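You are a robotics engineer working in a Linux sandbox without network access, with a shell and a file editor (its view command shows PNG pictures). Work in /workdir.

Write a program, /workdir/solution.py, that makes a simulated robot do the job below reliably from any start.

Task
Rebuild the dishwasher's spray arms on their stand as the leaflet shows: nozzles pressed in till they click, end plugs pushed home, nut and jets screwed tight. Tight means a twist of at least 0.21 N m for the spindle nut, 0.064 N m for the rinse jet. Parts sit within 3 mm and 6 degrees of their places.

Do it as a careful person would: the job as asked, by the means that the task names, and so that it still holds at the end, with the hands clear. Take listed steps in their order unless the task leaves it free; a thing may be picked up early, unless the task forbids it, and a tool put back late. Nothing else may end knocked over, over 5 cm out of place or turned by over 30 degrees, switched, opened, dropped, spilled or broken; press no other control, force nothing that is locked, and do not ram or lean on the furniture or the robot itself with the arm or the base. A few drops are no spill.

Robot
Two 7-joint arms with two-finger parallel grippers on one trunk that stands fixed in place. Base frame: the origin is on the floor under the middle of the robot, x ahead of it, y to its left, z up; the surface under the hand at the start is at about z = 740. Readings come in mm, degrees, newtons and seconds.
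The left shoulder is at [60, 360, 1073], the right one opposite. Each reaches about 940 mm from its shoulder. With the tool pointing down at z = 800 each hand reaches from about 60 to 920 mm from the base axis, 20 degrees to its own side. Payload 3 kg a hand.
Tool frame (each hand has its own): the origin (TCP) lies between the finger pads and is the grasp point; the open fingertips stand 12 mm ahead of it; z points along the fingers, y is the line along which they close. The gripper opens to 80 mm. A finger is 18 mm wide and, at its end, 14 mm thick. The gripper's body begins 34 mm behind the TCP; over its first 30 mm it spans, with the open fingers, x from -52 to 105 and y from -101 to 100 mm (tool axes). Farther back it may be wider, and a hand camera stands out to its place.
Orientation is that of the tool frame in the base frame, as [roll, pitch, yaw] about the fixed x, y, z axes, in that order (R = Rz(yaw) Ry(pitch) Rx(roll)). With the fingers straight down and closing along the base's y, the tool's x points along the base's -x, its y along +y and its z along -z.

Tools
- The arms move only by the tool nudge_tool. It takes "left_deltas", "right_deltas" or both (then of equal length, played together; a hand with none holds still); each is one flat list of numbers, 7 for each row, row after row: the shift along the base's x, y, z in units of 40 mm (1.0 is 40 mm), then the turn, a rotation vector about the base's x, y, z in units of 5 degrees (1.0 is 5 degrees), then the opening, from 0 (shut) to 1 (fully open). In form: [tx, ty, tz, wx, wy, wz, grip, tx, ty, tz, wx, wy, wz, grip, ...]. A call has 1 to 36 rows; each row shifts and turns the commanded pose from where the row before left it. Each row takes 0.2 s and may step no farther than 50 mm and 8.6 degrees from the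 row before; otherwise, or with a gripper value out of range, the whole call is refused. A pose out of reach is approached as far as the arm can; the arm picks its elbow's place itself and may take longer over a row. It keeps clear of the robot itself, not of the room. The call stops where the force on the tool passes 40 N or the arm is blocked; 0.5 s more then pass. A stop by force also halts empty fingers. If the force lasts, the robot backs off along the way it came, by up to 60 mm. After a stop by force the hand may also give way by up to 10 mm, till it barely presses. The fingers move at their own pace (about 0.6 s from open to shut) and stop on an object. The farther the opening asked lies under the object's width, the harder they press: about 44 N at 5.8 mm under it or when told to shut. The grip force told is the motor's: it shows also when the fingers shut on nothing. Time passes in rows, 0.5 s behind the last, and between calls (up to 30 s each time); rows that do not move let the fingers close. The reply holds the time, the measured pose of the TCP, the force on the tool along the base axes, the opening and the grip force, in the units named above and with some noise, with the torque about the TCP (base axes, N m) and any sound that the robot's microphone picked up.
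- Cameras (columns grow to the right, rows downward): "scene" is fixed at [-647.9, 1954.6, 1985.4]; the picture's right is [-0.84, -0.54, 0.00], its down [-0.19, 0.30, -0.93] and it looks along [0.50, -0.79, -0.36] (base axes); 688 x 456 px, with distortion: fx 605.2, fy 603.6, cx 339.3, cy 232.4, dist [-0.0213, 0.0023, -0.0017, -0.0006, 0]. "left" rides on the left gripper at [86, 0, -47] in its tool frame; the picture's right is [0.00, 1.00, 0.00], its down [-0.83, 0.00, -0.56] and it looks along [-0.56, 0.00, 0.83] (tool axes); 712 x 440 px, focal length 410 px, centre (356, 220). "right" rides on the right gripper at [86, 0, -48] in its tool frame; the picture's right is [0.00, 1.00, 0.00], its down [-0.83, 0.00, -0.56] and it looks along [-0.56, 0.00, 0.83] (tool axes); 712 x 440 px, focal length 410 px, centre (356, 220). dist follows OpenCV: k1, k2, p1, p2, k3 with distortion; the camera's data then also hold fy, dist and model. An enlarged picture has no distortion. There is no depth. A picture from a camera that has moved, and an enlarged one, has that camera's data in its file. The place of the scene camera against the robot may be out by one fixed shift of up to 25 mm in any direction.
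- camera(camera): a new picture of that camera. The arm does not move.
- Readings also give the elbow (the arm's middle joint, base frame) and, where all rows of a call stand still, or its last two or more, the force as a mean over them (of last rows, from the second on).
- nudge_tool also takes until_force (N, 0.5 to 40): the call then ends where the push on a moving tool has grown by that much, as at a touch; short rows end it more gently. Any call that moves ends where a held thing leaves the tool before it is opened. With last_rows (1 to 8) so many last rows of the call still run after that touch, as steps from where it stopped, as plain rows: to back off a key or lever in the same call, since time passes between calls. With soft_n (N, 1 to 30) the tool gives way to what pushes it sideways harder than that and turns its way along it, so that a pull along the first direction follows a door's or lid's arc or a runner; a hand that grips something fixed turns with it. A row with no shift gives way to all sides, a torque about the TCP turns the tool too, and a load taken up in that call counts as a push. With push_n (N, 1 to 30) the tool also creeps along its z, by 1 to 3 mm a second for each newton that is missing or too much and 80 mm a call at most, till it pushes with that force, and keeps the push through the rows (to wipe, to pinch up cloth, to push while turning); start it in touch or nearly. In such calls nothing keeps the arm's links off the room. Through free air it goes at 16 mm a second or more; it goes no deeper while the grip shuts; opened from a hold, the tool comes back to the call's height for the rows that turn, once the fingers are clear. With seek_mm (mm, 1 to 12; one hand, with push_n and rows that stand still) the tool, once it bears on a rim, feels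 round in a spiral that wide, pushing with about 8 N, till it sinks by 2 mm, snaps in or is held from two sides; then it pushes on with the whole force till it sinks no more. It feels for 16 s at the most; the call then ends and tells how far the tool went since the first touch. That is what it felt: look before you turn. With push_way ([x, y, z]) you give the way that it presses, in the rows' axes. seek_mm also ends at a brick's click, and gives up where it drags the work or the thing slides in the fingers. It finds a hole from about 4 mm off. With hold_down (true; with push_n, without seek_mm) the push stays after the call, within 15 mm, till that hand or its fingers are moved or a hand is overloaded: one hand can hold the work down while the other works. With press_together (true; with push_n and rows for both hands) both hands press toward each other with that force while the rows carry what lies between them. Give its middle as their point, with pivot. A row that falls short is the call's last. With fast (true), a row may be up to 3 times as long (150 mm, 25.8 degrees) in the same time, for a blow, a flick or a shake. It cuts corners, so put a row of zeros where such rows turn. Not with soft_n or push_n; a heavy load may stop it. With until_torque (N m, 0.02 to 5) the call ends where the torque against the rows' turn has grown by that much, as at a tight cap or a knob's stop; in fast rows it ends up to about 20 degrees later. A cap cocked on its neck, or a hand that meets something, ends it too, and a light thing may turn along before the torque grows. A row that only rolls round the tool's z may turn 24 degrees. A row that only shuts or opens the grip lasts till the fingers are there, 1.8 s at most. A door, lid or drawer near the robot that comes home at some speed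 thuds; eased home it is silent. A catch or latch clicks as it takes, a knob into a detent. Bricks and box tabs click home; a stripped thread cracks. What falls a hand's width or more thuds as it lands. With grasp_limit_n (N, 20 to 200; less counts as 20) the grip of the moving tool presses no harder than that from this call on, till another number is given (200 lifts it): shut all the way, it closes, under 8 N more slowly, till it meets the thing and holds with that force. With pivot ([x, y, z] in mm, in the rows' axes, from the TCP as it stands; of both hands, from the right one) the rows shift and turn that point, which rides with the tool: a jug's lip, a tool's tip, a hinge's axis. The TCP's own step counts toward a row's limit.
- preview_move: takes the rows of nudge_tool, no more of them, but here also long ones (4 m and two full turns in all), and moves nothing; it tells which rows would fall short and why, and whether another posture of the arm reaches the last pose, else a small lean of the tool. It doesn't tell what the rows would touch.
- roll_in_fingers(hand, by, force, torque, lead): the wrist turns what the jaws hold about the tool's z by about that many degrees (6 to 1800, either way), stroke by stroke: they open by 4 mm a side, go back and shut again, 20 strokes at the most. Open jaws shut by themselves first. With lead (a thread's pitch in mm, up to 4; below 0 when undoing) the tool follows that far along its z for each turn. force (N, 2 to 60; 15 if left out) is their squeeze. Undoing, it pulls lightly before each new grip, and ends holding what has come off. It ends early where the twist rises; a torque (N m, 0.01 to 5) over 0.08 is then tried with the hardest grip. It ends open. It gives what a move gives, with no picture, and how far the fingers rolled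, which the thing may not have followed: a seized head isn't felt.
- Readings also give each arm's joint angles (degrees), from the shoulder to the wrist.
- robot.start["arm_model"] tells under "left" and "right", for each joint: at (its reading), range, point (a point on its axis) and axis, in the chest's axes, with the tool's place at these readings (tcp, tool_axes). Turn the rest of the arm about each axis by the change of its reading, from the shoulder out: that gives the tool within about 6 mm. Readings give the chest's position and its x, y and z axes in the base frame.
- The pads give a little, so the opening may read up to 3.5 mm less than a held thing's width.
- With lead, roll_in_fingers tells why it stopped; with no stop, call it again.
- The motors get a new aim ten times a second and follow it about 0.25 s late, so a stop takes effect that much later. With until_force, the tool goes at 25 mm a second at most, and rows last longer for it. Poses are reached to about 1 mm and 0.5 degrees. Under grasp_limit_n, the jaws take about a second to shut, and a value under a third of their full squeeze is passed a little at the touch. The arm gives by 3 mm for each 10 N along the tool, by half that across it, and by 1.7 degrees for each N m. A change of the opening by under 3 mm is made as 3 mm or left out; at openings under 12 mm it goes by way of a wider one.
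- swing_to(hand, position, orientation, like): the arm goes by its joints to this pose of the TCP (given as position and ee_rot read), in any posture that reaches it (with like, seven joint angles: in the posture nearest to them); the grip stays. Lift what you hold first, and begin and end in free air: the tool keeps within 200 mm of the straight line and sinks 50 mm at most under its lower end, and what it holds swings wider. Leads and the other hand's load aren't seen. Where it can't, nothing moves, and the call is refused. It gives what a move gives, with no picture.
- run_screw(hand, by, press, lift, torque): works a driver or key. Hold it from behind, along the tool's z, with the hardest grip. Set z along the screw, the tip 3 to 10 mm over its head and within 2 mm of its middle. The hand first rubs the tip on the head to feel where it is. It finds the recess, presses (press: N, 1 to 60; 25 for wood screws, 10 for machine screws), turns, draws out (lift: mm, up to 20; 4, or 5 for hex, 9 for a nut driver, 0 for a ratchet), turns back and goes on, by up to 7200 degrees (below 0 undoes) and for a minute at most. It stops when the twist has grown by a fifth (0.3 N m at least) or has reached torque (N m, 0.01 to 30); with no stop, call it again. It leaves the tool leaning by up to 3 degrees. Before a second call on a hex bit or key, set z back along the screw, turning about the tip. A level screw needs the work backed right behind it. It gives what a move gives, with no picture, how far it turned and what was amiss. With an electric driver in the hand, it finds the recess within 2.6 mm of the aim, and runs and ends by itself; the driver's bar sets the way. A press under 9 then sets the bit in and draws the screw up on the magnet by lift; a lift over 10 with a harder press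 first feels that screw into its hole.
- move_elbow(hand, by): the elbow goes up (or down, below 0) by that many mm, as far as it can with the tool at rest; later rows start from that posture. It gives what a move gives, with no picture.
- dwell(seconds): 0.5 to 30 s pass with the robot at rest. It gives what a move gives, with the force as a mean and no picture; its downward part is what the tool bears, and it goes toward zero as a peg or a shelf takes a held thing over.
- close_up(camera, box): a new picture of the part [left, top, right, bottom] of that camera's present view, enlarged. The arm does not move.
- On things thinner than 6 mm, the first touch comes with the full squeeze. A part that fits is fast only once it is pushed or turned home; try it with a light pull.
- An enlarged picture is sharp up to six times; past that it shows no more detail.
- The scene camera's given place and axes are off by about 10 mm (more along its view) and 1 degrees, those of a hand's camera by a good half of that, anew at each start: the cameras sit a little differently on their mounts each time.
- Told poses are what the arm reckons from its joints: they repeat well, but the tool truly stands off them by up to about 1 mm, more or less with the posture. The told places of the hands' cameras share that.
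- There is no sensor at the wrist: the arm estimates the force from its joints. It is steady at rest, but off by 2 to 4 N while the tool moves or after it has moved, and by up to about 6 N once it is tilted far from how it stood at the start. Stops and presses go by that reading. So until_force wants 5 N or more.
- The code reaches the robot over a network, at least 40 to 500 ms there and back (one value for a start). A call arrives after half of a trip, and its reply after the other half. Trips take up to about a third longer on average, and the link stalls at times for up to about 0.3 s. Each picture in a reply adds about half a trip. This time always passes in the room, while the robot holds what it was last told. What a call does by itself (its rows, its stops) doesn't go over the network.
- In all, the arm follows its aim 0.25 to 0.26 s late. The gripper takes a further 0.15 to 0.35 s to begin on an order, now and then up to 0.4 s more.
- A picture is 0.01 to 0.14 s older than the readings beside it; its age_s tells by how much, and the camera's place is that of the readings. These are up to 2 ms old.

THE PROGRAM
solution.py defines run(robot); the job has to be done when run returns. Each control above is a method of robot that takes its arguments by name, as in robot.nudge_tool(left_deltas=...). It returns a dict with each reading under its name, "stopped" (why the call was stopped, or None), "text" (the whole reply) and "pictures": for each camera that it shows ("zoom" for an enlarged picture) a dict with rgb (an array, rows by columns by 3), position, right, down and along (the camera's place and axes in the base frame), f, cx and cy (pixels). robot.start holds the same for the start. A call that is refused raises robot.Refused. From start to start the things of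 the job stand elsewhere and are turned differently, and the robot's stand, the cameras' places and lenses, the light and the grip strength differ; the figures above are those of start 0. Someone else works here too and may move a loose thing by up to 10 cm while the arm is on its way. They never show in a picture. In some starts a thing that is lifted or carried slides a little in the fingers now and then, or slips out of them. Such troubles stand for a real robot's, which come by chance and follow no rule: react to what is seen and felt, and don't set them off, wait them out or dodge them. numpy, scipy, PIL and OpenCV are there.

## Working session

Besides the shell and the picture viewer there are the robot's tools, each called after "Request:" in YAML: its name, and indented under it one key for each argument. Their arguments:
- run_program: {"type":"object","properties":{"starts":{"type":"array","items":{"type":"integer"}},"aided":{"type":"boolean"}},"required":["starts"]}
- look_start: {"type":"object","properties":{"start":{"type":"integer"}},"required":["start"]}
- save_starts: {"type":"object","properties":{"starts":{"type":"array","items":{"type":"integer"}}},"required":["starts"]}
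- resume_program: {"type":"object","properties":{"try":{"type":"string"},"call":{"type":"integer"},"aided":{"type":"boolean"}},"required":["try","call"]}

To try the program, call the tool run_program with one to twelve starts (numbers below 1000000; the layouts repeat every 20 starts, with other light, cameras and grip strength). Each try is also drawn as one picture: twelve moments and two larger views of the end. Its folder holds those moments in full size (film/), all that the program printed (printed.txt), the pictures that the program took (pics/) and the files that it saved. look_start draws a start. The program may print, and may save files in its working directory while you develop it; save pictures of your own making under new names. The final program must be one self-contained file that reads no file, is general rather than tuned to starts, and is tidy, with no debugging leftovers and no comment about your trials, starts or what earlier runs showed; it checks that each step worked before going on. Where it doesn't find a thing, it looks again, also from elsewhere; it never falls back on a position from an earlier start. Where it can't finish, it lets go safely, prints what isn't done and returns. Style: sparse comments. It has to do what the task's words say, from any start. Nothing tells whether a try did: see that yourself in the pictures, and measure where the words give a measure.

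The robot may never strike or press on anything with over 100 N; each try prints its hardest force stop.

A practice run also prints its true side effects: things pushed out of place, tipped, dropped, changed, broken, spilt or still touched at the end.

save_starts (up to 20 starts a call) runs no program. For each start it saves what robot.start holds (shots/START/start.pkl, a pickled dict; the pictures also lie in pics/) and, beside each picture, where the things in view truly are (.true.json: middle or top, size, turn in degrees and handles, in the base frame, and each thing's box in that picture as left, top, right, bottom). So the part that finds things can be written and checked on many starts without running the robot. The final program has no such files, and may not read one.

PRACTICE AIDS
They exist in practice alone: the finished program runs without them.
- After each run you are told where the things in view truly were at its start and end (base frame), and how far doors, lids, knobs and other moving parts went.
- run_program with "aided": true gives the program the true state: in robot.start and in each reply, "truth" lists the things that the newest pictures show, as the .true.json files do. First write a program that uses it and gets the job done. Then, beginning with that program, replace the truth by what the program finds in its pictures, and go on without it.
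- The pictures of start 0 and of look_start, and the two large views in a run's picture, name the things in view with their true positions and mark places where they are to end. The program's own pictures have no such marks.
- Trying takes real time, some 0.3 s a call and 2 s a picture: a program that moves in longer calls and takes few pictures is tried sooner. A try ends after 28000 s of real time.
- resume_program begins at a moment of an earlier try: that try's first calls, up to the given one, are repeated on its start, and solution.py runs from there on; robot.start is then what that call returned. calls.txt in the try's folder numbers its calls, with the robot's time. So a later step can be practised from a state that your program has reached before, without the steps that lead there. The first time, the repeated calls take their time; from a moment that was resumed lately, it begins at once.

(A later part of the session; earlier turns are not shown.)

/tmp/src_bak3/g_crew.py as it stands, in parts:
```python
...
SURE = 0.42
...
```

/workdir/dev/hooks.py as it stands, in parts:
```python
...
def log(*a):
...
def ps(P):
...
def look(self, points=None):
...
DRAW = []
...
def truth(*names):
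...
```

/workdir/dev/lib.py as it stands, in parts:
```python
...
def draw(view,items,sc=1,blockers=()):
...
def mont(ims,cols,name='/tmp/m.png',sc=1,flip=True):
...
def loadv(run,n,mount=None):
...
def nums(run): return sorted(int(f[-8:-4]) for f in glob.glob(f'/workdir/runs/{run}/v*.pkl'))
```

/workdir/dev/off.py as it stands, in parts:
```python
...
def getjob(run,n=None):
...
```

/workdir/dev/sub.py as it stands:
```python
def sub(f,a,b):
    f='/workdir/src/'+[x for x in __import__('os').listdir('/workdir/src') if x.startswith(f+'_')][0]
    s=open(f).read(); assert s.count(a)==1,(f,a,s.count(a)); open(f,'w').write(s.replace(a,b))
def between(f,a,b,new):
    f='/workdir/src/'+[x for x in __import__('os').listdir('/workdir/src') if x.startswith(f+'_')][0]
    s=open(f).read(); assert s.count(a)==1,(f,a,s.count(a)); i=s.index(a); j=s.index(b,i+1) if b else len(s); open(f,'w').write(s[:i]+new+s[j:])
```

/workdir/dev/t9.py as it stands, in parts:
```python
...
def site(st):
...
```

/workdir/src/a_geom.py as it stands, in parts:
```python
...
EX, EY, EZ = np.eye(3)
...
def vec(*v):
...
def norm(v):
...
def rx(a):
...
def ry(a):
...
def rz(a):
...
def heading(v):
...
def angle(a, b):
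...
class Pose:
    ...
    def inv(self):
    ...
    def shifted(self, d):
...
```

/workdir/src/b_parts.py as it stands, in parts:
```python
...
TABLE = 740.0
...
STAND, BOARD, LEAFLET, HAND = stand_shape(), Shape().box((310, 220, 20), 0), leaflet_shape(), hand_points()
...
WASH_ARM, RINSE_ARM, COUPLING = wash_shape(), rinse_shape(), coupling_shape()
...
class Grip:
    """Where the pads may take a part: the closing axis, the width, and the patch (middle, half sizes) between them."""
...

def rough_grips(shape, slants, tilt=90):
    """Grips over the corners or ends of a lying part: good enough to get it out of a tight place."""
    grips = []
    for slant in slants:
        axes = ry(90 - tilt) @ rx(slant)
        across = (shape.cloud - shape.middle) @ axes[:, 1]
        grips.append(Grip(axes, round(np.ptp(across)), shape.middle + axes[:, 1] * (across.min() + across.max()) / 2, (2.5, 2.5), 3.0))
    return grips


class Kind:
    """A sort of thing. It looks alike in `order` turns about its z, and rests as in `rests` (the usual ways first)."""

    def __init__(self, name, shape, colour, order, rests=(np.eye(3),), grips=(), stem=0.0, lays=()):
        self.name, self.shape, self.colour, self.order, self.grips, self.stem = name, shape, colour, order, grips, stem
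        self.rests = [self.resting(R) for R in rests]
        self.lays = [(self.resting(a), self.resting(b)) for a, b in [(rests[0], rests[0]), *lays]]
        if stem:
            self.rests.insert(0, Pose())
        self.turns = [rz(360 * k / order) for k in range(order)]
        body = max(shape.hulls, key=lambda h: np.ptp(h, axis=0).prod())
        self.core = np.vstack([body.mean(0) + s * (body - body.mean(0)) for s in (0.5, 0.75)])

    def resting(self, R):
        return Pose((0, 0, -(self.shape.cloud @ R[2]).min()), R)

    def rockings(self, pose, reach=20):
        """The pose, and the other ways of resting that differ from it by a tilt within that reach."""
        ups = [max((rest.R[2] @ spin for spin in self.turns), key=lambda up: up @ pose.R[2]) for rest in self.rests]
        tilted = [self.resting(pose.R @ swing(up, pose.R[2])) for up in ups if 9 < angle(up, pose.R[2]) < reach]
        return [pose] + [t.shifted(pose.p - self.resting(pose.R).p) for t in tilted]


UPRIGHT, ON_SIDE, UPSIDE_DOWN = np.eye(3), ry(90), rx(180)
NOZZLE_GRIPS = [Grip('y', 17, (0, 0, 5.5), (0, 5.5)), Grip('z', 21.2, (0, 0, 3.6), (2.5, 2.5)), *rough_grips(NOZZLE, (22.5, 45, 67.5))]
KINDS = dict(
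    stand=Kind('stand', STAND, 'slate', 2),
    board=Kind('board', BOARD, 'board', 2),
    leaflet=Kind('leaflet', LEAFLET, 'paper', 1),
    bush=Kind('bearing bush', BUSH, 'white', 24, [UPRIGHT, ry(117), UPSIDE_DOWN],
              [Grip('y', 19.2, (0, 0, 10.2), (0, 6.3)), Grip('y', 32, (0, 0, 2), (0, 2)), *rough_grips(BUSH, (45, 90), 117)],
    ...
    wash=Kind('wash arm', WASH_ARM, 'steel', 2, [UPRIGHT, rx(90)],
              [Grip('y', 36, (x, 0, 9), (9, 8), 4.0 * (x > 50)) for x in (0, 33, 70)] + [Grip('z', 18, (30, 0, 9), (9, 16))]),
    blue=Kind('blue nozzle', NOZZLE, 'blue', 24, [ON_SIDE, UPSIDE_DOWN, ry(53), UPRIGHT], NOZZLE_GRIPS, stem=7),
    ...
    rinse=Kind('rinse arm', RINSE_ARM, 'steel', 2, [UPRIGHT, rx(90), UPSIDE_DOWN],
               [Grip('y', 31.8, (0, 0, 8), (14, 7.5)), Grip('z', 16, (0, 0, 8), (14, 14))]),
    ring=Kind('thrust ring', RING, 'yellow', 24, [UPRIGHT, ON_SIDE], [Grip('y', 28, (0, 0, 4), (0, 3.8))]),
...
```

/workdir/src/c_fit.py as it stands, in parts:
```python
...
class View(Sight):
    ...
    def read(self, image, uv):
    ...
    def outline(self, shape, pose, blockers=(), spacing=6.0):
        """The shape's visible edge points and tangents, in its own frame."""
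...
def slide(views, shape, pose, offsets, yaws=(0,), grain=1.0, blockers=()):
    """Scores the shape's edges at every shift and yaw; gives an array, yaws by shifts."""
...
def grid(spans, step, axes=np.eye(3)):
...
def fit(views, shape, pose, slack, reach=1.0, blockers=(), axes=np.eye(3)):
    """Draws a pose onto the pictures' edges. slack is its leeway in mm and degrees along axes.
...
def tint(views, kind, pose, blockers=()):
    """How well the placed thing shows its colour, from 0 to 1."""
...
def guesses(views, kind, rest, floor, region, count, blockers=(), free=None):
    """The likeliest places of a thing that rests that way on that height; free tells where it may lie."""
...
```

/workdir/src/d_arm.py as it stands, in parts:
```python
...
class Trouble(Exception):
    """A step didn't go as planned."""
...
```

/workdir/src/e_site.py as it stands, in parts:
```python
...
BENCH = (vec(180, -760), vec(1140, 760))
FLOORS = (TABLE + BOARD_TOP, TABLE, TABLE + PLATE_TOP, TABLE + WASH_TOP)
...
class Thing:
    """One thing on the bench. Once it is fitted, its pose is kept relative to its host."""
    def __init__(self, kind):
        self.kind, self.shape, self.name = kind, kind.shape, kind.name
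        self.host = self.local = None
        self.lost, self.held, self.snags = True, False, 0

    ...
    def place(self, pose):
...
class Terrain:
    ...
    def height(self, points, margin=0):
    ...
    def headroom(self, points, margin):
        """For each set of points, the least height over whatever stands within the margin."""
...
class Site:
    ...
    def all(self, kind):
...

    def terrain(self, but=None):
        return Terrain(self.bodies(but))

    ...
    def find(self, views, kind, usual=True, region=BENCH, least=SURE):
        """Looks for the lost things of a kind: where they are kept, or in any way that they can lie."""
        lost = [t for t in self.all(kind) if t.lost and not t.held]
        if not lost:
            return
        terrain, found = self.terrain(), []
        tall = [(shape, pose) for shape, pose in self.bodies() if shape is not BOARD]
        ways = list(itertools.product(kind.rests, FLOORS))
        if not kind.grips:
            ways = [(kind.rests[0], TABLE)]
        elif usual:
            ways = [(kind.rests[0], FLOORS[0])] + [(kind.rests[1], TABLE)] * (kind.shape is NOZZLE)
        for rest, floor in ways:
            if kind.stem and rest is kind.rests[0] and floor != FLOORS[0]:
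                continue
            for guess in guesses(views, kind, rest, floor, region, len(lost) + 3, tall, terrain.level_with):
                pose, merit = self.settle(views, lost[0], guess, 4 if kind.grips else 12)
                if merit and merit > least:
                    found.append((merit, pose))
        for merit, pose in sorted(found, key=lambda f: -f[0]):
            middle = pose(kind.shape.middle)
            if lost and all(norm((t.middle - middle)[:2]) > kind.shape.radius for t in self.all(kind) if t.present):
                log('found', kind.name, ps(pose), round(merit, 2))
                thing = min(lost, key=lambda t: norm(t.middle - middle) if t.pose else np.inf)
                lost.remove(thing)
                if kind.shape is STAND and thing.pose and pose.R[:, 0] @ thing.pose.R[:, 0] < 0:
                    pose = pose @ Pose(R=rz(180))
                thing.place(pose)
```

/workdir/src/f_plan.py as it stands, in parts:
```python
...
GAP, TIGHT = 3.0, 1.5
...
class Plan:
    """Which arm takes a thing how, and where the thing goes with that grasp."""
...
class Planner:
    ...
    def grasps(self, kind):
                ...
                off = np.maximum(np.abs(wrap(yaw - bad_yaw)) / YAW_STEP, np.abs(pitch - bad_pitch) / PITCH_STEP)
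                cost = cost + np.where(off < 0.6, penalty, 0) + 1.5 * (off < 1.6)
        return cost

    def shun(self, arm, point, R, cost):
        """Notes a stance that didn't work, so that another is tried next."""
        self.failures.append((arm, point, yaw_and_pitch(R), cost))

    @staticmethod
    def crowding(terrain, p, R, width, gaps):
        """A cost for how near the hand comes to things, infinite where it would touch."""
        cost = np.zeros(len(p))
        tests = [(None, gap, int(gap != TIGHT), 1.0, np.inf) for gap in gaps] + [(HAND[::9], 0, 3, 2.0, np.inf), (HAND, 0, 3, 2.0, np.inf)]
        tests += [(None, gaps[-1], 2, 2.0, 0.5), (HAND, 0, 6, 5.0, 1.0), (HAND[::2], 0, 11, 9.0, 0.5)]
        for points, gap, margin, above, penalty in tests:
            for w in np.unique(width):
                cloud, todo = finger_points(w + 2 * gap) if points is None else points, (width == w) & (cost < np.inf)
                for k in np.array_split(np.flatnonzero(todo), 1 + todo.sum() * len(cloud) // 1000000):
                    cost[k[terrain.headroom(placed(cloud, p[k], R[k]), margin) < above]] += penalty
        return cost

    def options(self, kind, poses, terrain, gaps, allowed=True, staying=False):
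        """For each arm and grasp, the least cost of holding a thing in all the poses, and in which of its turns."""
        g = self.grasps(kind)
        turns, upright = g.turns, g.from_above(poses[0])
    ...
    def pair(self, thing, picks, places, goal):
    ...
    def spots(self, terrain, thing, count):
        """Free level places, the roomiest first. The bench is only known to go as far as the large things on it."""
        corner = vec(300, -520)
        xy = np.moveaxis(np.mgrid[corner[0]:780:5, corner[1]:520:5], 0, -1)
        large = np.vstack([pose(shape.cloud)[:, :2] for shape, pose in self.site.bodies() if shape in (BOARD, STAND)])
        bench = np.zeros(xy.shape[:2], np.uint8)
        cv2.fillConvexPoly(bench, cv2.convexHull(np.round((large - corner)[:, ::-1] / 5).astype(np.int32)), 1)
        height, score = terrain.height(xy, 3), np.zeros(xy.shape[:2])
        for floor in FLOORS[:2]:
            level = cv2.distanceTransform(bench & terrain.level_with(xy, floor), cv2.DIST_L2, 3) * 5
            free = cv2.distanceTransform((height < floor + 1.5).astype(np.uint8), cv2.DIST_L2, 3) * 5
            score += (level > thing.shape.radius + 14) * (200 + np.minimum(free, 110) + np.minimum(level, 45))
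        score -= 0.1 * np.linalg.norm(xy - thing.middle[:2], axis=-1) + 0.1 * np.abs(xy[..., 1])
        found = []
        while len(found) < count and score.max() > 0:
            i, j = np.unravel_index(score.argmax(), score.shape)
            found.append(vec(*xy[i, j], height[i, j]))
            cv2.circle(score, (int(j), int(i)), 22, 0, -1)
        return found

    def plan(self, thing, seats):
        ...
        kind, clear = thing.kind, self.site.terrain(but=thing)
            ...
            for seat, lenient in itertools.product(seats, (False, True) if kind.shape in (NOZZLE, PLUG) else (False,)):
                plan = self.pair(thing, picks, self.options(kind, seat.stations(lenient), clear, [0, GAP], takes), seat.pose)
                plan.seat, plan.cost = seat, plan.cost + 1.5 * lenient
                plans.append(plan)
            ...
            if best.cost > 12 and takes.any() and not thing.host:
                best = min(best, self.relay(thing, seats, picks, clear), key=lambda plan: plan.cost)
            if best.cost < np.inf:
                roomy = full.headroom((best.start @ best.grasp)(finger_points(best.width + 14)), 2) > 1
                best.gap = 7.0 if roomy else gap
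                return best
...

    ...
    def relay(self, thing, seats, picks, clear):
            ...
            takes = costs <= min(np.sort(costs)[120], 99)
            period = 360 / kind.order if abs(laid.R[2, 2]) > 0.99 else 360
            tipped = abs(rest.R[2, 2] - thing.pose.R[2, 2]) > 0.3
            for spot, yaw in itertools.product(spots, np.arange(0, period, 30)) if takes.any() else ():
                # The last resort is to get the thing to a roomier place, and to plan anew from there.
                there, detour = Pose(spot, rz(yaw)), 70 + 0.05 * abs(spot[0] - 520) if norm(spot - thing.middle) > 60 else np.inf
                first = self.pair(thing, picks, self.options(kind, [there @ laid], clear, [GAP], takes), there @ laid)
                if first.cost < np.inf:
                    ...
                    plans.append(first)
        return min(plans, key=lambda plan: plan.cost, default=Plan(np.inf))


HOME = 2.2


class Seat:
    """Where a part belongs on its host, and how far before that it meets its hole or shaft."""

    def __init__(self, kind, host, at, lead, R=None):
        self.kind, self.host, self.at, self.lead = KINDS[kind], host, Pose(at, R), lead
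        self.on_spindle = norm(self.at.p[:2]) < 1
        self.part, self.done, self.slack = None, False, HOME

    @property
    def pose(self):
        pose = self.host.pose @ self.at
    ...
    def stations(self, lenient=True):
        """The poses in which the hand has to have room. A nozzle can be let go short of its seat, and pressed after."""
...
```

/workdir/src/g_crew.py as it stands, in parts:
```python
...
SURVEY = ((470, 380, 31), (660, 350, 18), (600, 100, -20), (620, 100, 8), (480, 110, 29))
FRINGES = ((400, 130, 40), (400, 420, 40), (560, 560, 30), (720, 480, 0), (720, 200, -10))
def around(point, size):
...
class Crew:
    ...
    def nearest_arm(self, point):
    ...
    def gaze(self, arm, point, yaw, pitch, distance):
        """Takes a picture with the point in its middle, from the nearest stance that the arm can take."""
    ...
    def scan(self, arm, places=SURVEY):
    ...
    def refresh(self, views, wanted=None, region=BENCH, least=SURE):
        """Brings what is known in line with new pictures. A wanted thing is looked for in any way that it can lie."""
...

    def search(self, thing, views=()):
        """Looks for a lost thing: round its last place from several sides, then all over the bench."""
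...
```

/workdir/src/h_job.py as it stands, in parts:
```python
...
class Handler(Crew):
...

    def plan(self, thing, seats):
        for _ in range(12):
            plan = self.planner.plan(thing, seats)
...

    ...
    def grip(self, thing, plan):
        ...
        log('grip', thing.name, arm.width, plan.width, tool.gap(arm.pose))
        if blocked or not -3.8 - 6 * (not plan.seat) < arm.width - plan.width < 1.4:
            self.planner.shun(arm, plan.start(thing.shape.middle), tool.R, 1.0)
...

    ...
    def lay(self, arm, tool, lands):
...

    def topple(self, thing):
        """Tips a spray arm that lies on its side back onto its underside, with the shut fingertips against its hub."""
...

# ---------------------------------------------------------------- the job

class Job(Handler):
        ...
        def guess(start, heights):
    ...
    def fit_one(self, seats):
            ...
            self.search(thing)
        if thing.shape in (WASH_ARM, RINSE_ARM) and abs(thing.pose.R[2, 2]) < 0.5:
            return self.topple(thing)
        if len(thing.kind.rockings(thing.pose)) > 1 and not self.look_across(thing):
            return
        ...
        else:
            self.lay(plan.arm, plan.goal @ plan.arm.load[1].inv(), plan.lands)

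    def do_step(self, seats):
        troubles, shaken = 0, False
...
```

```bash
cd /workdir; RAW=1 python3 dev/mv.py 3 0.6 045_92:63-68 045_93:992-998 045_94:122-128 045_98:58-69 045_100:115-121 2>&1 | tail -1; cat > /tmp/q.py <<'E'
exec(open('/workdir/dev/off.py').read())
for s,lo,hi,name in ((92,63,80,'bush'),(93,992,1000,'rinse arm'),(94,122,130,'wash'),(98,58,82,'bush'),(100,115,123,'wash'),(99,1294,1312,'jet')):
    run=f'045_start{s}'; ns=[n for n in nums(run) if lo<=n<=hi]; print(s,[(n,round(loadv(run,n).f)) for n in ns])
    for n in ns:
        T=[t for t in loadv(run,n).truth if name in t['name']]
        if T: print('  ',T); break
E
python3 /tmp/q.py
```

```text
92 [(66, 410), (68, 410), (72, 410), (74, 410), (77, 410), (79, 410)]
   [{'name': 'bearing bush', 'centre': [433.0, -262.0, 769.0], 'size': [32.0, 32.0, 18.0], 'yaw': -72.0, 'tilt': 0, 'foot_top_z': [760.0, 778.0]}]
93 [(995, 410), (996, 410), (998, 410), (1000, 410)]
   [{'name': 'steel rinse arm', 'centre': [566.0, -72.0, 781.0], 'size': [32.0, 220.0, 16.0], 'yaw': -5.0, 'tilt': 18, 'foot_top_z': [740.0, 822.0]}]
94 [(125, 410), (127, 410), (129, 410)]
   [{'name': 'steel wash arm', 'centre': [574.0, 8.0, 760.0], 'size': [290.0, 36.0, 28.0], 'yaw': -78.0, 'tilt': 24, 'foot_top_z': [740.0, 780.0]}, {'name': 'blue wash nozzle', 'centre': [534.0, 342.0, 763.0], 'size': [17.0, 17.0, 21.0], 'yaw': -95.0, 'tilt': 0, 'foot_top_z': [753.0, 774.0]}, {'name': 'blue wash nozzle', 'centre': [589.0, 337.0, 763.0], 'size': [17.0, 17.0, 21.0], 'yaw': -95.0, 'tilt': 0, 'foot_top_z': [753.0, 774.0]}, {'name': 'blue wash nozzle', 'centre': [583.0, 277.0, 763.0], 'size': [17.0, 17.0, 21.0], 'yaw': -95.0, 'tilt': 0, 'foot_top_z': [753.0, 774.0]}, {'name': 'blue wash nozzle', 'centre': [638.0, 272.0, 763.0], 'size':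 [17.0, 17.0, 21.0], 'yaw': -95.0, 'tilt': 0, 'foot_top_z': [753.0, 774.0]}, {'name': 'red wash nozzle', 'centre': [543.0, 213.0, 748.0], 'size': [17.0, 17.0, 21.0], 'yaw': -46.0, 'tilt': 90, 'foot_top_z': [740.0, 757.0]}, {'name': 'red wash nozzle', 'centre': [643.0, 332.0, 763.0], 'size': [17.0, 17.0, 21.0], 'yaw': -95.0, 'tilt': 0, 'foot_top_z': [753.0, 774.0]}]
98 [(61, 410), (63, 410), (67, 410), (69, 410), (75, 410), (80, 410)]
   [{'name': 'bearing bush', 'centre': [506.0, -164.0, 755.0], 'size': [32.0, 32.0, 18.0], 'yaw': 69.0, 'tilt': 25, 'foot_top_z': [740.0, 770.0]}]
100 [(118, 410), (120, 410), (122, 410)]
   [{'name': 'steel wash arm', 'centre': [550.0, 162.0, 781.0], 'size': [290.0, 36.0, 28.0], 'yaw': -36.0, 'tilt': 16, 'foot_top_z': [740.0, 822.0]}, {'name': 'blue wash nozzle', 'centre': [426.0, 216.0, 748.0], 'size': [17.0, 17.0, 21.0], 'yaw': 171.0, 'tilt': 90, 'foot_top_z': [740.0, 757.0]}, {'name': 'blue wash nozzle', 'centre': [500.0, 119.0, 749.0], 'size': [17.0, 17.0, 21.0], 'yaw': -54.0, 'tilt': 53, 'foot_top_z': [733.0, 765.0]}, {'name': 'blue wash nozzle', 'centre': [541.0, 195.0, 764.0], 'size': [17.0, 17.0, 21.0], 'yaw': -91.0, 'tilt': 1, 'foot_top_z': [753.0, 774.0]}, {'name': 'blue wash nozzle', 'centre': [595.0, 195.0, 763.0], 'size': [17.0, 17.0, 21.0], 'yaw': -90.0, 'tilt': 0, 'foot_top_z': [753.0, 774.0]}, {'name': 'red wash nozzle', 'centre': [661.0, 383.0, 748.0], 'size': [17.0, 17.0, 21.0], 'yaw': 127.0, 'tilt': 90, 'foot_top_z': [736.0, 760.0]}]
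99 [(1298, 410), (1300, 410), (1304, 410), (1306, 410), (1309, 410), (1311, 410)]
   [{'name': 'rinse jet', 'centre': [460.0, 36.0, 829.0], 'size': [15.0, 17.0, 22.0], 'yaw': -14.0, 'tilt': 0, 'foot_top_z': [818.0, 840.0]}]
```

View /tmp/m.png

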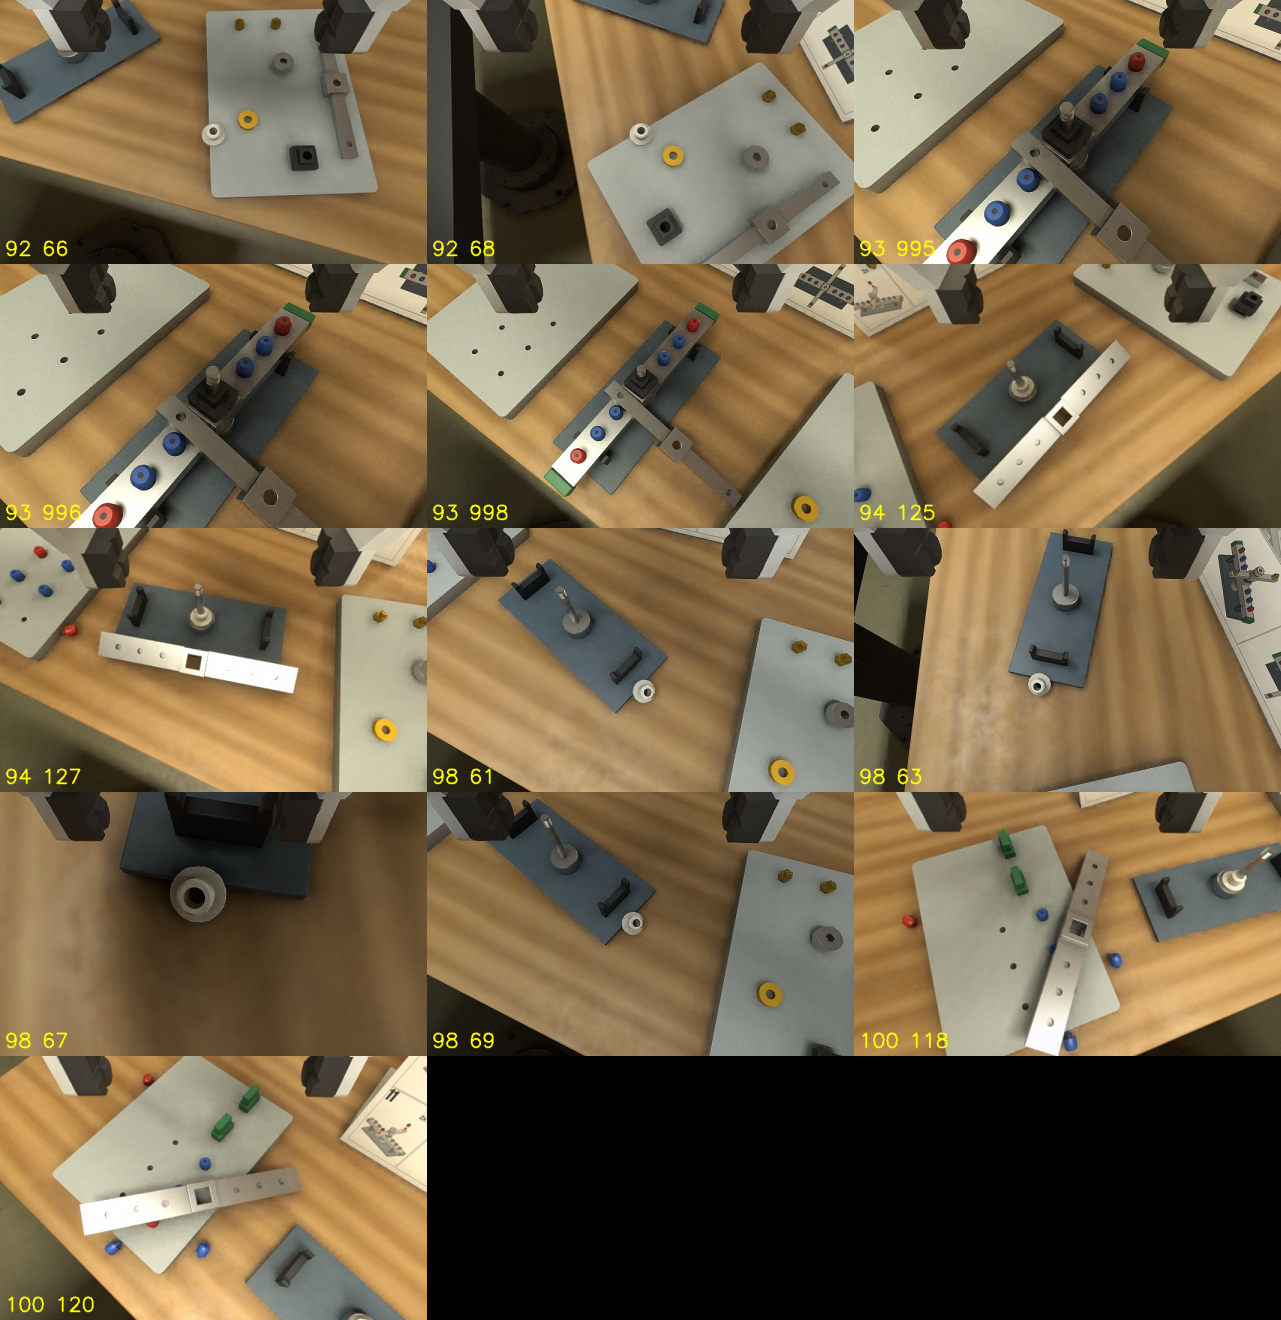

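```bash
cd /workdir; cat > /tmp/e.py <<'E'
exec(open('/workdir/dev/sub.py').read())
s=open('/workdir/src/e_site.py').read()
s+='''
    def tumble(self, views, thing, guess):
        """Tries a thing at every tilt and height near a guess. Gives the best pose and how well the pictures bear it out."""
        kind, shape, bodies, terrain = thing.kind, thing.shape, self.bodies(but=thing), self.terrain(but=thing)
        if shape.radius > 50:
            grain, spans = 4.5, (22, 22, 27)
            turns = [rz(guess.yaw + a) @ ry(b) @ rx(c) for a in (-4, 0, 4) for b in range(-24, 25, 4) for c in range(0, 360, 30)]
        else:
            grain, spans = 2.0, (10, 10, 14)
            turns = [rz(a) @ ry(b) @ rz(c) for b in range(0, 181, 20) for c in range(0, 360 // kind.order, 20)
                     for a in np.linspace(0, 360, 1 + int(17 * np.sin(np.radians(b))), endpoint=False)]
        offsets, tries = grid(spans, grain), []
        for R in turns:
            pose = Pose(guess(shape.middle) - R @ shape.middle, R)
            score = slide(views, shape, pose, offsets, grain=grain, blockers=bodies)[0]
            tries.append((score.max(), pose.shifted(offsets[score.argmax()])))

        def sharpen(pose):
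            for reach in (grain, 1.2):
                pose = fit(views, shape, pose, (3, 3, 3, 8, 8, 8), reach, bodies)[0]
            merit = np.mean([fit([view], shape, pose, (0.7, 0.7, 0.7, 0, 0, 0), 1.2, bodies)[1] for view in views])
            sunk = terrain.headroom(pose(kind.core), 0) < -1
            return pose, merit * min(1.0, 0.6 + tint(views, kind, pose, bodies)) * (1 - 0.3 * sunk)

        return max((sharpen(pose) for _, pose in sorted(tries, key=lambda t: -t[0])[:24]), key=lambda found: found[1])
'''
open('/workdir/src/e_site.py','w').write(s)
E
python3 /tmp/e.py; cat > dev/tum.py <<'E'
exec(open('/workdir/dev/off.py').read())
C={92:('bush',(66,68,72),62),93:('rinse',(998,1000,1002),991),94:('wash',(125,127,129),121),98:('bush',(61,63,67),57),100:('wash',(118,120,122),114),99:('jet',(1298,1300,1304),1290)}
ims=[]
for s in map(int,sys.argv[1:]):
    key,ns,n0=C[s]; run=f'045_start{s}'; job=getjob(run,n0); site=job.site
    thing=[t for t in site.all(KINDS[key]) if not t.host][0]; thing.lost=True; kind=thing.kind
    views=[loadv(run,n) for n in ns]
    centre={92:(436,-265),93:(567,-17),94:(587,-21),98:(543,-131),100:(577,167),99:(578,-341)}[s]
    reach=130+thing.shape.radius; region=np.maximum(vec(*centre)-reach,BENCH[0]),np.minimum(vec(*centre)+reach,BENCH[1])
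    tall=[(sh,p) for sh,p in site.bodies() if sh is not BOARD]
    print(s,key)
    G=[]
    for v in views:
        t=time.time(); gs=guesses([v],kind,kind.rests[0],765 if thing.shape.radius>50 else 755,region,2,tall); G+=gs[:1]
        print('   ',[(np.round(g.p[:2]).tolist(),round(g.yaw)) for g in gs],round(time.time()-t,1))
    for g in G[:int(os.environ.get('N',1))]:
        t=time.time(); pose,merit=site.tumble(views,thing,g)
        print('  ->',np.round(pose(thing.shape.middle),1),'tilt',round(angle(pose.R[:,2],EZ)),'yaw',round(pose.yaw),round(merit,2),round(time.time()-t))
        ims+=[draw(v,[(thing.shape,pose)])[::-1,::-1] for v in views]
mont(ims,3,sc=.6,flip=False)
E
(python3 dev/tum.py 92 93 94 > /tmp/o1 2>&1 &  python3 dev/tum.py 98 100 99 > /tmp/o2 2>&1; wait); cat /tmp/o1 /tmp/o2
```

```text
92 bush
    [([435.0, -262.0], 0), ([364.0, -293.0], 7)] 0.1
    [([433.0, -260.0], 0), ([367.0, -292.0], 7)] 0.1
    [([435.0, -262.0], 0), ([364.0, -293.0], 7)] 0.0
  -> [ 433.  -262.4  768.8] tilt 1 yaw 0 0.62 7
93 rinse
    [([565.0, -74.0], 82), ([568.0, -58.0], 82)] 0.5
    [([563.0, -72.0], 88), ([590.0, 119.0], 177)] 0.5
    [([592.0, 50.0], 177), ([565.0, -78.0], 78)] 0.5
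  -> [565.  -70.8 780.7] tilt 18 yaw 85 0.71 32
94 wash
    [([566.0, 13.0], 102), ([563.0, 37.0], 102)] 0.5
    [([566.0, 8.0], 102), ([574.0, -25.0], 102)] 0.5
    [([571.0, 16.0], 102), ([566.0, 40.0], 102)] 0.5
  -> [576.9   8.6 751.2] tilt 158 yaw 103 0.67 40
98 bush
    [([506.0, -162.0], 0), ([476.0, -132.0], 0)] 0.1
    [([507.0, -162.0], 0), ([480.0, -134.0], 0)] 0.0
    [([507.0, -164.0], 0), ([621.0, -131.0], 0)] 0.0
  -> [ 505.9 -163.2  754.1] tilt 25 yaw -99 0.74 8
100 wash
    [([550.0, 160.0], 143), ([535.0, 172.0], 143)] 0.5
    [([547.0, 166.0], 143), ([576.0, 143.0], 143)] 0.5
    [([547.0, 160.0], 146), ([532.0, 172.0], 146)] 0.5
  -> [550.6 165.3 771.7] tilt 165 yaw 144 0.69 33
99 jet
    [([573.0, -340.0], 0), ([620.0, -472.0], 0)] 0.0
    [([576.0, -343.0], 20), ([621.0, -473.0], 0)] 0.1
    [([579.0, -346.0], 20), ([573.0, -347.0], 0)] 0.0
  -> [ 578.6 -339.9  751.6] tilt 178 yaw -173 0.65 12
```

```bash
cd /workdir; cat > /tmp/q.py <<'E'
import sys; sys.argv=['x']
exec(open('/workdir/dev/tum.py').read().split('ims=[]')[0])
src=open('/workdir/src/e_site.py').read()
a=src.index('    def tumble'); code=src[a:].replace("        return max((sharpen","""        for sc,p in sorted(tries, key=lambda t: -t[0])[:40]:
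            q,m=sharpen(p); print('    ',round(sc,3),round(angle(p.R[:,2],EZ)),'->',np.round(q(shape.middle),1),round(angle(q.R[:,2],EZ)),round(m,2),round(terrain.headroom(q(shape.cloud),0),1),sum(len(v.outline(shape,q,bodies)[0]) for v in views))
        return
        return max((sharpen""")
exec('class S2(Site):\n'+code)
s=int(os.environ['S']); key,ns,n0=C[s]; run=f'045_start{s}'; job=getjob(run,n0); site=job.site; site.__class__=S2
thing=[t for t in site.all(KINDS[key]) if not t.host][0]; thing.lost=True
views=[loadv(run,n) for n in ns]
site.tumble(views,thing,{94:Pose((566,13,765),rz(102)),100:Pose((550,160,765),rz(143)),99:Pose((575,-341,755))}[s])
E
(S=94 python3 /tmp/q.py > /tmp/o1 2>&1 & S=100 python3 /tmp/q.py > /tmp/o2 2>&1; wait); paste /tmp/o1 /tmp/o2 | head -30
```

```text
     1.009 180 -> [573.8   9.3 754.3] 167 0.53 -5.7 494	     0.881 172 -> [550.6 165.3 771.7] 164 0.69 -8.6 623
     0.997 176 -> [574.4   6.9 754.3] 167 0.53 -5.7 495	     0.854 168 -> [550.6 165.3 771.7] 164 0.69 -8.6 623
     0.937 176 -> [573.8   9.3 754.3] 167 0.53 -5.7 494	     0.824 176 -> [550.6 165.3 771.6] 164 0.69 -8.7 623
     0.914 172 -> [574.5  10.7 751.2] 166 0.58 -9.2 534	     0.817 149 -> [550.6 165.3 771.7] 164 0.69 -8.6 623
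     0.901 150 -> [576.9   8.6 751.2] 158 0.67 -8.6 548	     0.787 150 -> [553.5 172.3 757.8] 152 0.19 -25.5 518
     0.897 150 -> [576.9   8.6 751.2] 158 0.67 -8.6 548	     0.786 146 -> [551.2 171.8 763.6] 153 0.28 -23.8 570
     0.858 168 -> [575.6  -2.2 757. ] 165 0.28 -5.9 557	     0.771 144 -> [550.5 176.9 754.3] 151 0.25 -41.6 458
     0.853 172 -> [575.1   7.2 751.5] 166 0.65 -8.7 551	     0.769 148 -> [550.6 165.3 771.7] 164 0.69 -8.6 623
     0.847 150 -> [576.9   8.6 751.2] 158 0.67 -8.6 548	     0.759 150 -> [553.9 175.5 751.3] 159 0.22 -35.9 318
     0.826 149 -> [574.7  18.5 751.5] 158 0.34 -8.3 536	     0.758 150 -> [555.5 174.4 751.3] 159 0.25 -33.1 319
     0.822 149 -> [573.9   4.4 758.6] 164 0.47 -3.6 516	     0.757 164 -> [550.6 165.3 771.6] 165 0.69 -8.6 623
     0.817 172 -> [575.5   5.6 751.2] 166 0.57 -9.2 542	     0.754 180 -> [549.5 168.7 764.4] 166 0.27 -19.1 545
     0.816 148 -> [573.9   4.4 758.7] 164 0.46 -3.6 516	     0.748 164 -> [550.6 165.3 771.7] 164 0.69 -8.6 623
     0.815 168 -> [574.1   9.8 753.1] 166 0.54 -7.1 491	     0.744 168 -> [550.6 165.3 771.7] 164 0.69 -8.6 623
     0.814 168 -> [575.    9.  750.6] 165 0.63 -9.5 540	     0.735 148 -> [551.2 171.8 763.6] 153 0.28 -23.9 570
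     0.813 164 -> [576.4  -4.1 755.6] 163 0.32 -16.3 538	     0.735 150 -> [560.1 172.9 748.8] 158 0.2 -31.1 319
     0.808 148 -> [572.6  11.2 757.4] 165 0.51 -3.9 558	     0.732 150 -> [549.7 169.9 749.6] 166 0.26 -35.8 308
     0.789 164 -> [573.2   9.7 755.8] 166 0.45 -5.4 493	     0.726 149 -> [549.2 176.5 753.6] 164 0.19 -33.7 359
     0.771 160 -> [571.   10.6 754.9] 170 0.26 -13.5 546	     0.724 142 -> [549.2 176.  751.3] 148 0.23 -50.2 442
     0.768 168 -> [575.2   7.2 751.3] 165 0.65 -9.0 547	     0.723 146 -> [550.6 165.3 771.7] 164 0.69 -8.5 623
     0.763 0 -> [573.2   7.8 760.2] 22 0.67 0.1 835	     0.705 176 -> [545.1 169.6 752.2] 176 0.22 -35.6 399
     0.746 156 -> [572.   11.6 759.2] 160 0.28 -22.7 541	     0.7 148 -> [551.5 177.2 752. ] 157 0.25 -38.5 299
     0.744 176 -> [573.8   4.7 758. ] 165 0.47 -3.4 512	     0.696 172 -> [550.6 165.3 771.7] 164 0.69 -8.6 623
     0.744 146 -> [572.7  10.9 757.2] 164 0.49 -5.7 552	     0.688 149 -> [562.6 172.5 752.3] 151 0.18 -29.5 419
     0.742 172 -> [573.1  16.3 751.7] 166 0.35 -8.6 486	     0.687 160 -> [548.9 170.8 759.7] 158 0.28 -29.3 537
     0.741 4 -> [573.2   7.8 760.2] 22 0.67 0.2 835	     0.67 180 -> [556.6 170.  751.3] 170 0.18 -26.2 365
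     0.74 144 -> [572.7  11.1 757.3] 159 0.26 -27.2 477	     0.668 149 -> [550.6 165.3 771.7] 164 0.69 -8.6 623
     0.739 30 -> [573.2   7.8 760.2] 23 0.67 0.2 835	     0.665 146 -> [546.3 179.6 750.8] 148 0.18 -54.8 290
     0.739 146 -> [576.9  -5.3 755.2] 162 0.3 -19.6 485	     0.665 176 -> [549.7 175.8 751.2] 170 0.19 -37.0 367
     0.733 150 -> [573.9   4.6 758.3] 164 0.46 -3.6 514	     0.665 160 -> [549.2 165.4 767.8] 166 0.33 -13.9 569
```

```bash
cd /workdir; cat > /tmp/e.py <<'E'
exec(open('/workdir/dev/sub.py').read())
sub('e',"""            score = slide(views, shape, pose, offsets, grain=grain, blockers=bodies)[0]
            tries.append((score.max(), pose.shifted(offsets[score.argmax()])))
""","""            free = offsets[terrain.headroom(pose(shape.cloud[::3]) + offsets[:, None], 0) > -grain]
            if len(free):
                score = slide(views, shape, pose, free, grain=grain, blockers=bodies)[0]
                tries.append((score.max() + 0.1 * R[2, 2], pose.shifted(free[score.argmax()])))
""")
sub('e',"""            sunk = terrain.headroom(pose(kind.core), 0) < -1
            return pose, merit * min(1.0, 0.6 + tint(views, kind, pose, bodies)) * (1 - 0.3 * sunk)
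""","""            sunk = np.mean(pose(shape.cloud)[:, 2] < terrain.height(pose(shape.cloud)) - 2)
            return pose, merit * min(1.0, 0.6 + tint(views, kind, pose, bodies)) - min(0.2, 2 * sunk)
""")
E
python3 /tmp/e.py; python3 -c "
exec(open('/workdir/dev/off.py').read())
print({k:len(v.shape.cloud) for k,v in KINDS.items()})"
(python3 dev/tum.py 92 93 94 > /tmp/o1 2>&1 &  python3 dev/tum.py 98 100 99 > /tmp/o2 2>&1; wait); cat /tmp/o1 /tmp/o2 | grep -v "^    \["
```

```text
{'stand': 528, 'board': 292, 'leaflet': 80, 'bush': 60, 'wash': 252, 'blue': 72, 'red': 72, 'plug': 100, 'coupling': 148, 'rinse': 200, 'ring': 24, 'nut': 48, 'jet': 72}
92 bush
  -> [ 433.  -262.4  768.8] tilt 1 yaw 0 0.62 5
93 rinse
  -> [565.  -70.8 780.7] tilt 18 yaw 85 0.7 13
94 wash
  -> [573.2   7.8 760.2] tilt 22 yaw 103 0.67 25
98 bush
  -> [ 505.9 -163.2  754.2] tilt 25 yaw -99 0.74 8
100 wash
  -> [550.7 162.6 781.2] tilt 16 yaw 144 0.7 19
99 jet
  -> [ 578.5 -340.1  751. ] tilt 2 yaw 7 0.63 11
```

```bash
cd /workdir; cat > /tmp/e.py <<'E'
exec(open('/workdir/dev/sub.py').read())
between('b','def rough_grips','class Kind:','''def rough_grip(shape, axes, spare=0):
    across = (shape.cloud - shape.middle) @ axes[:, 1]
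    return Grip(axes, round(np.ptp(across)) + spare, shape.middle + axes[:, 1] * (across.min() + across.max()) / 2, (2.5, 2.5), 3.0)


def rough_grips(shape, slants, tilt=90):
    """Grips over the corners or ends of a lying part: good enough to get it out of a tight place."""
    return [rough_grip(shape, ry(90 - tilt) @ rx(slant)) for slant in slants]


''')
sub('b',"""UPRIGHT, ON_SIDE, UPSIDE_DOWN = np.eye(3), ry(90), rx(180)
""","""UPRIGHT, ON_SIDE, UPSIDE_DOWN = np.eye(3), ry(90), rx(180)
# The cost of a fingertip grip on a spray arm's hub, which only serves to roll it over.
PINCH = 12.0
""")
sub('b',"for x in (0, 33, 70)] + [Grip('z', 18, (30, 0, 9), (9, 16))]),","for x in (0, 33, 70)] + [Grip('x', 36, (0, 0, 23), (18, 5), PINCH)]),")
sub('b',"[Grip('y', 31.8, (0, 0, 8), (14, 7.5)), Grip('z', 16, (0, 0, 8), (14, 14))]),","[Grip('y', 31.8, (0, 0, 8), (14, 7.5)), Grip('x', 31.8, (0, 12.5, 8), (3.4, 8), PINCH)], lays=[(rx(90), rx(90))]),")
between('h','    def topple(self','\n# ---------------------------------------------------------------- the job','')
sub('h',"""        if thing.shape in (WASH_ARM, RINSE_ARM) and abs(thing.pose.R[2, 2]) < 0.5:
            return self.topple(thing)
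""","")
sub('h',"""            self.lay(plan.arm, plan.goal @ plan.arm.load[1].inv(), plan.lands)
""","""            self.lay(plan.arm, plan.goal @ plan.arm.load[1].inv(), plan.lands)
            thing.lost, thing.askew = thing.askew, False
""")
sub('h',"-3.8 - 6 * (not plan.seat)","-3.8 - 9 * (not plan.seat)")
sub('e',"self.lost, self.held, self.snags = True, False, 0","self.lost, self.held, self.askew, self.snags = True, False, False, 0")
sub('e',"grain, spans = 2.0, (10, 10, 14)","grain, spans = 2.0, (12, 12, 20)")
sub('e',"""    def terrain(self, but=None):
""","""    def screens(self):
        return [(shape, pose) for shape, pose in self.bodies() if shape is not BOARD]

    def terrain(self, but=None):
""")
sub('e',"""        tall = [(shape, pose) for shape, pose in self.bodies() if shape is not BOARD]
""","")
sub('e',"len(lost) + 3, tall, terrain.level_with)","len(lost) + 3, self.screens(), terrain.level_with)")
sub('f',"level > thing.shape.radius + 14","level > min(thing.shape.radius, 50) + 14")
sub('f',"""                plan = self.pair(thing, picks, self.options(kind, seat.stations(lenient), clear, [0, GAP], takes), seat.pose)
""","""                places = self.options(kind, seat.stations(lenient), clear, [0, GAP], takes & (self.grasps(kind).cost < PINCH))
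                plan = self.pair(thing, picks, places, seat.pose)
""")
sub('f',"""                best = min(best, self.relay(thing, seats, picks, clear), key=lambda plan: plan.cost)
""","""                best = min(best, self.relay(thing, seats, picks, clear), key=lambda plan: plan.cost)
            if best.cost == np.inf and gap == TIGHT and thing.askew:
                best = self.rescue(thing, full, clear)
""")
sub('f',"""            period = 360 / kind.order if abs(laid.R[2, 2]) > 0.99 else 360
            tipped = abs(rest.R[2, 2] - thing.pose.R[2, 2]) > 0.3
            for spot, yaw in itertools.product(spots, np.arange(0, period, 30)) if takes.any() else ():
                # The last resort is to get the thing to a roomier place, and to plan anew from there.
                there, detour = Pose(spot, rz(yaw)), 70 + 0.05 * abs(spot[0] - 520) if norm(spot - thing.middle) > 60 else np.inf
""","""            tipped = abs(rest.R[2, 2] - thing.pose.R[2, 2]) > 0.3
            for there in self.berths(kind, laid, spots, clear) if takes.any() else ():
                # The last resort is to get the thing to a roomier place, and to plan anew from there.
                detour = 70 + 0.05 * abs(there.p[0] - 520) if norm(there.p - thing.middle) > 60 else np.inf
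""")
sub('f',"""    def plan(self, thing, seats):
""","""    @staticmethod
    def berths(kind, laid, spots, terrain):
        \"\"\"The spots, each turned in all the ways that leave room for a thing laid so.\"\"\"
        period = 360 / kind.order if abs(laid.R[2, 2]) > 0.99 else 360
        frames = [Pose(spot, rz(yaw)) for spot in spots for yaw in np.arange(0, period, 30)]
        return [frame for frame in frames if terrain.headroom((frame @ laid)(kind.shape.cloud), 10) > -1]

    def plan(self, thing, seats):
""")
sub('f',"""        return min(plans, key=lambda plan: plan.cost, default=Plan(np.inf))
""","""        return min(plans, key=lambda plan: plan.cost, default=Plan(np.inf))

    def rescue(self, thing, full, clear):
        \"\"\"A plan to bring a thing that lies askew onto level ground, taken any way that the jaws fit round it.\"\"\"
        shape, R, plans = thing.shape, thing.pose.R, []
        grips = [rough_grip(shape, R.T @ rz(thing.pose.yaw + yaw), 2) for yaw in range(0, 180, 15)]
        kind = Kind(thing.name, shape, thing.kind.colour, 1, grips=[grip for grip in grips if grip.width < 60])
        laid, stand_in = kind.resting(rx(heading(R[2, :0:-1])) if shape.radius > 50 else R), Thing(kind)
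        stand_in.place(thing.pose)
        picks = self.options(kind, [thing.pose], full, [TIGHT], staying=True)
        takes = np.min([cost for cost, _ in picks.values()], 0) < np.inf
        for there in self.berths(kind, laid, self.spots(clear, thing, 2), clear) if takes.any() else ():
            plans.append(self.pair(stand_in, picks, self.options(kind, [there @ laid], clear, [GAP], takes), there @ laid))
            plans[-1].lands = there @ laid
        return min(plans, key=lambda plan: plan.cost, default=Plan(np.inf))
""")
s=open('/workdir/src/g_crew.py').read()
s=s[:s.index('    def search(self')]+'''    def size_up(self, thing, views, region):
        """Looks closely at the likeliest places of a part that may lie askew, across an edge or against something."""
        kind, tried = thing.kind, []
        for guess in [g for view in views for g in guesses([view], kind, kind.rests[0], TABLE + 15, region, 1, self.site.screens())]:
            point, close = guess(kind.shape.middle), []
            if thing.lost and all(norm(point - other) > 25 for other in tried):
                tried.append(point)
                arm = self.nearest_arm(point)
                arm.opening = 80.0
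                for yaw in (0, 60, -60):
                    self.gaze(arm, point, yaw, 15, 200 + kind.shape.radius)
                    close.append(arm.look(around(point, kind.shape.radius + 12)))
                pose, merit = self.site.tumble(close, thing, guess)
                log('askew', thing.name, point, ps(pose), pose(kind.shape.middle), round(merit, 2)); truth(thing.name.split()[-1])
                DRAW.extend((view.n, thing.name, pose.p, pose.R) for view in close)
                if merit > SURE + 0.08:
                    thing.place(pose)
                    thing.askew = True

    def search(self, thing, views=()):
        """Looks for a lost thing: round its last place from several sides, then all over the bench."""
        views, near, region, thing.askew = list(views), [], BENCH, False
        # A part that keeps giving trouble may not lie in any of the usual ways.
        odd = thing.snags > 2 and thing.snags % 2
        if thing.pose:
            last, reach = thing.middle, 130 + thing.shape.radius
            last[2] = min(last[2], FLOORS[0])
            region = np.maximum(last[:2] - reach, BENCH[0]), np.minimum(last[:2] + reach, BENCH[1])
            arm = next((arm for arm in self.arms if arm.load), None) or self.nearest_arm(last)
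            arm.opening = 0.0 if arm.load else 80.0
            for yaw in (0, 60, -60):
                near.append(self.gaze(arm, last, yaw, 15, 350))
                if odd and len(near) == 1:
                    self.size_up(thing, near, region)
                if thing.lost and (len(views + near) > 1 or thing.shape.radius > 50):
                    self.refresh(views + near, thing, region, SURE + 0.12)
                if not thing.lost:
                    return
        if not any(arm.load for arm in self.arms):
            for places, least in ((SURVEY, SURE + 0.1), (FRINGES, SURE + 0.1), (SURVEY, SURE)):
                if least == SURE and thing.kind.grips:
                    self.size_up(thing, near, region)
                if thing.lost:
                    self.refresh([view for arm in self.arms for view in self.scan(arm, places)], thing, least=least)
                if not thing.lost:
                    return
        raise Trouble(f'could not find the {thing.name}')
'''
open('/workdir/src/g_crew.py','w').write(s)
E
python3 /tmp/e.py; sed -n '/def yaw/,+3p' src/a_geom.py; cat dev/sub.py; grep -n "def truth" -A8 dev/hooks.py; grep -n "def restore" -A22 dev/hooks.py; grep -n "def dump" -A10 dev/hooks.py; grep -n -B6 -A3 "the job$" src/h_job.py
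```

```text
    def yaw(self):
        return heading(self.R[:, 0])


def sub(f,a,b):
    f='/workdir/src/'+[x for x in __import__('os').listdir('/workdir/src') if x.startswith(f+'_')][0]
    s=open(f).read(); assert s.count(a)==1,(f,a,s.count(a)); open(f,'w').write(s.replace(a,b))
def between(f,a,b,new):
    f='/workdir/src/'+[x for x in __import__('os').listdir('/workdir/src') if x.startswith(f+'_')][0]
    s=open(f).read(); assert s.count(a)==1,(f,a,s.count(a)); i=s.index(a); j=s.index(b,i+1) if b else len(s); open(f,'w').write(s[:i]+new+s[j:])
47:def truth(*names):
48-    log('TRUTH', [(t['name'], t['centre'], t['yaw'], t['tilt']) for t in STATE['truth'] or [] if any(n in t['name'] for n in names)])
49-RESUME = None
50-def begin(robot):
51-    spy = Spy(robot)
52-    if RESUME: spy.start = RESUME['start']
53-    job = Job(spy)
54-    if RESUME:
55-        restore(job, RESUME)
38:def restore(job, d):
39-    for t, (_, p, h, lost) in zip(job.site.things, d['things']): t.host, t.local, t.lost = None if h is None else job.site.things[h], p and Pose(*p), lost
40-    STATE['n'] = d['n']
41-    for k, g in enumerate(job.steps):
42-        for j, s in enumerate(g):
43-            if 'seats' in d: p, s.done = d['seats'][k][j]; s.part = None if p is None else job.site.things[p]
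44-            elif s.host.pose:
45-                s.part = next((t for t in job.site.all(s.kind) if t.host and norm(t.pose.p - s.pose.p) < 5), None); s.done = bool(s.part)
46-    for a, (m, c, aim, o) in zip(job.arms, d['arms']): a.mount, a.cast, a.aim, a.opening = Pose(*m), c, Pose(*aim), o
47-def truth(*names):
48-    log('TRUTH', [(t['name'], t['centre'], t['yaw'], t['tilt']) for t in STATE['truth'] or [] if any(n in t['name'] for n in names)])
49-RESUME = None
50-def begin(robot):
51-    spy = Spy(robot)
52-    if RESUME: spy.start = RESUME['start']
53-    job = Job(spy)
54-    if RESUME:
55-        restore(job, RESUME)
56-        for a in job.arms: a.note(robot.start)
57-    return job
32:def dump(job, name):
33-    ix = {id(t): k for k, t in enumerate(job.site.things)}
34-    P = lambda p: p and (p.p, p.R)
35-    pickle.dump(dict(n=STATE['n'], start={k: v for k, v in job.robot.start.items() if k not in ('pictures', 'truth')}, things=[(t.name, P(t.local), ix.get(id(t.host)), t.lost) for t in job.site.things],
36-                     seats=[[(ix.get(id(s.part)), s.done) for s in g] for g in job.steps], arms=[(P(a.mount), a.cast, P(a.aim), a.opening) for a in job.arms]), open(f's{STATE["n"]:04d}_{name}.pkl', 'wb'))
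37-    pickle.dump(DRAW, open('draw.pkl', 'wb'))
38-def restore(job, d):
39-    for t, (_, p, h, lost) in zip(job.site.things, d['things']): t.host, t.local, t.lost = None if h is None else job.site.things[h], p and Pose(*p), lost
40-    STATE['n'] = d['n']
41-    for k, g in enumerate(job.steps):
42-        for j, s in enumerate(g):
167-        self.rise(arm)
168-        if arm.load:
169-            self.lay(arm, arm.came_from, arm.load[0].pose)
170-            self.rise(arm)
171-
172-
173:# ---------------------------------------------------------------- the job
174-
175-class Job(Handler):
176-    def __init__(self, robot):
```

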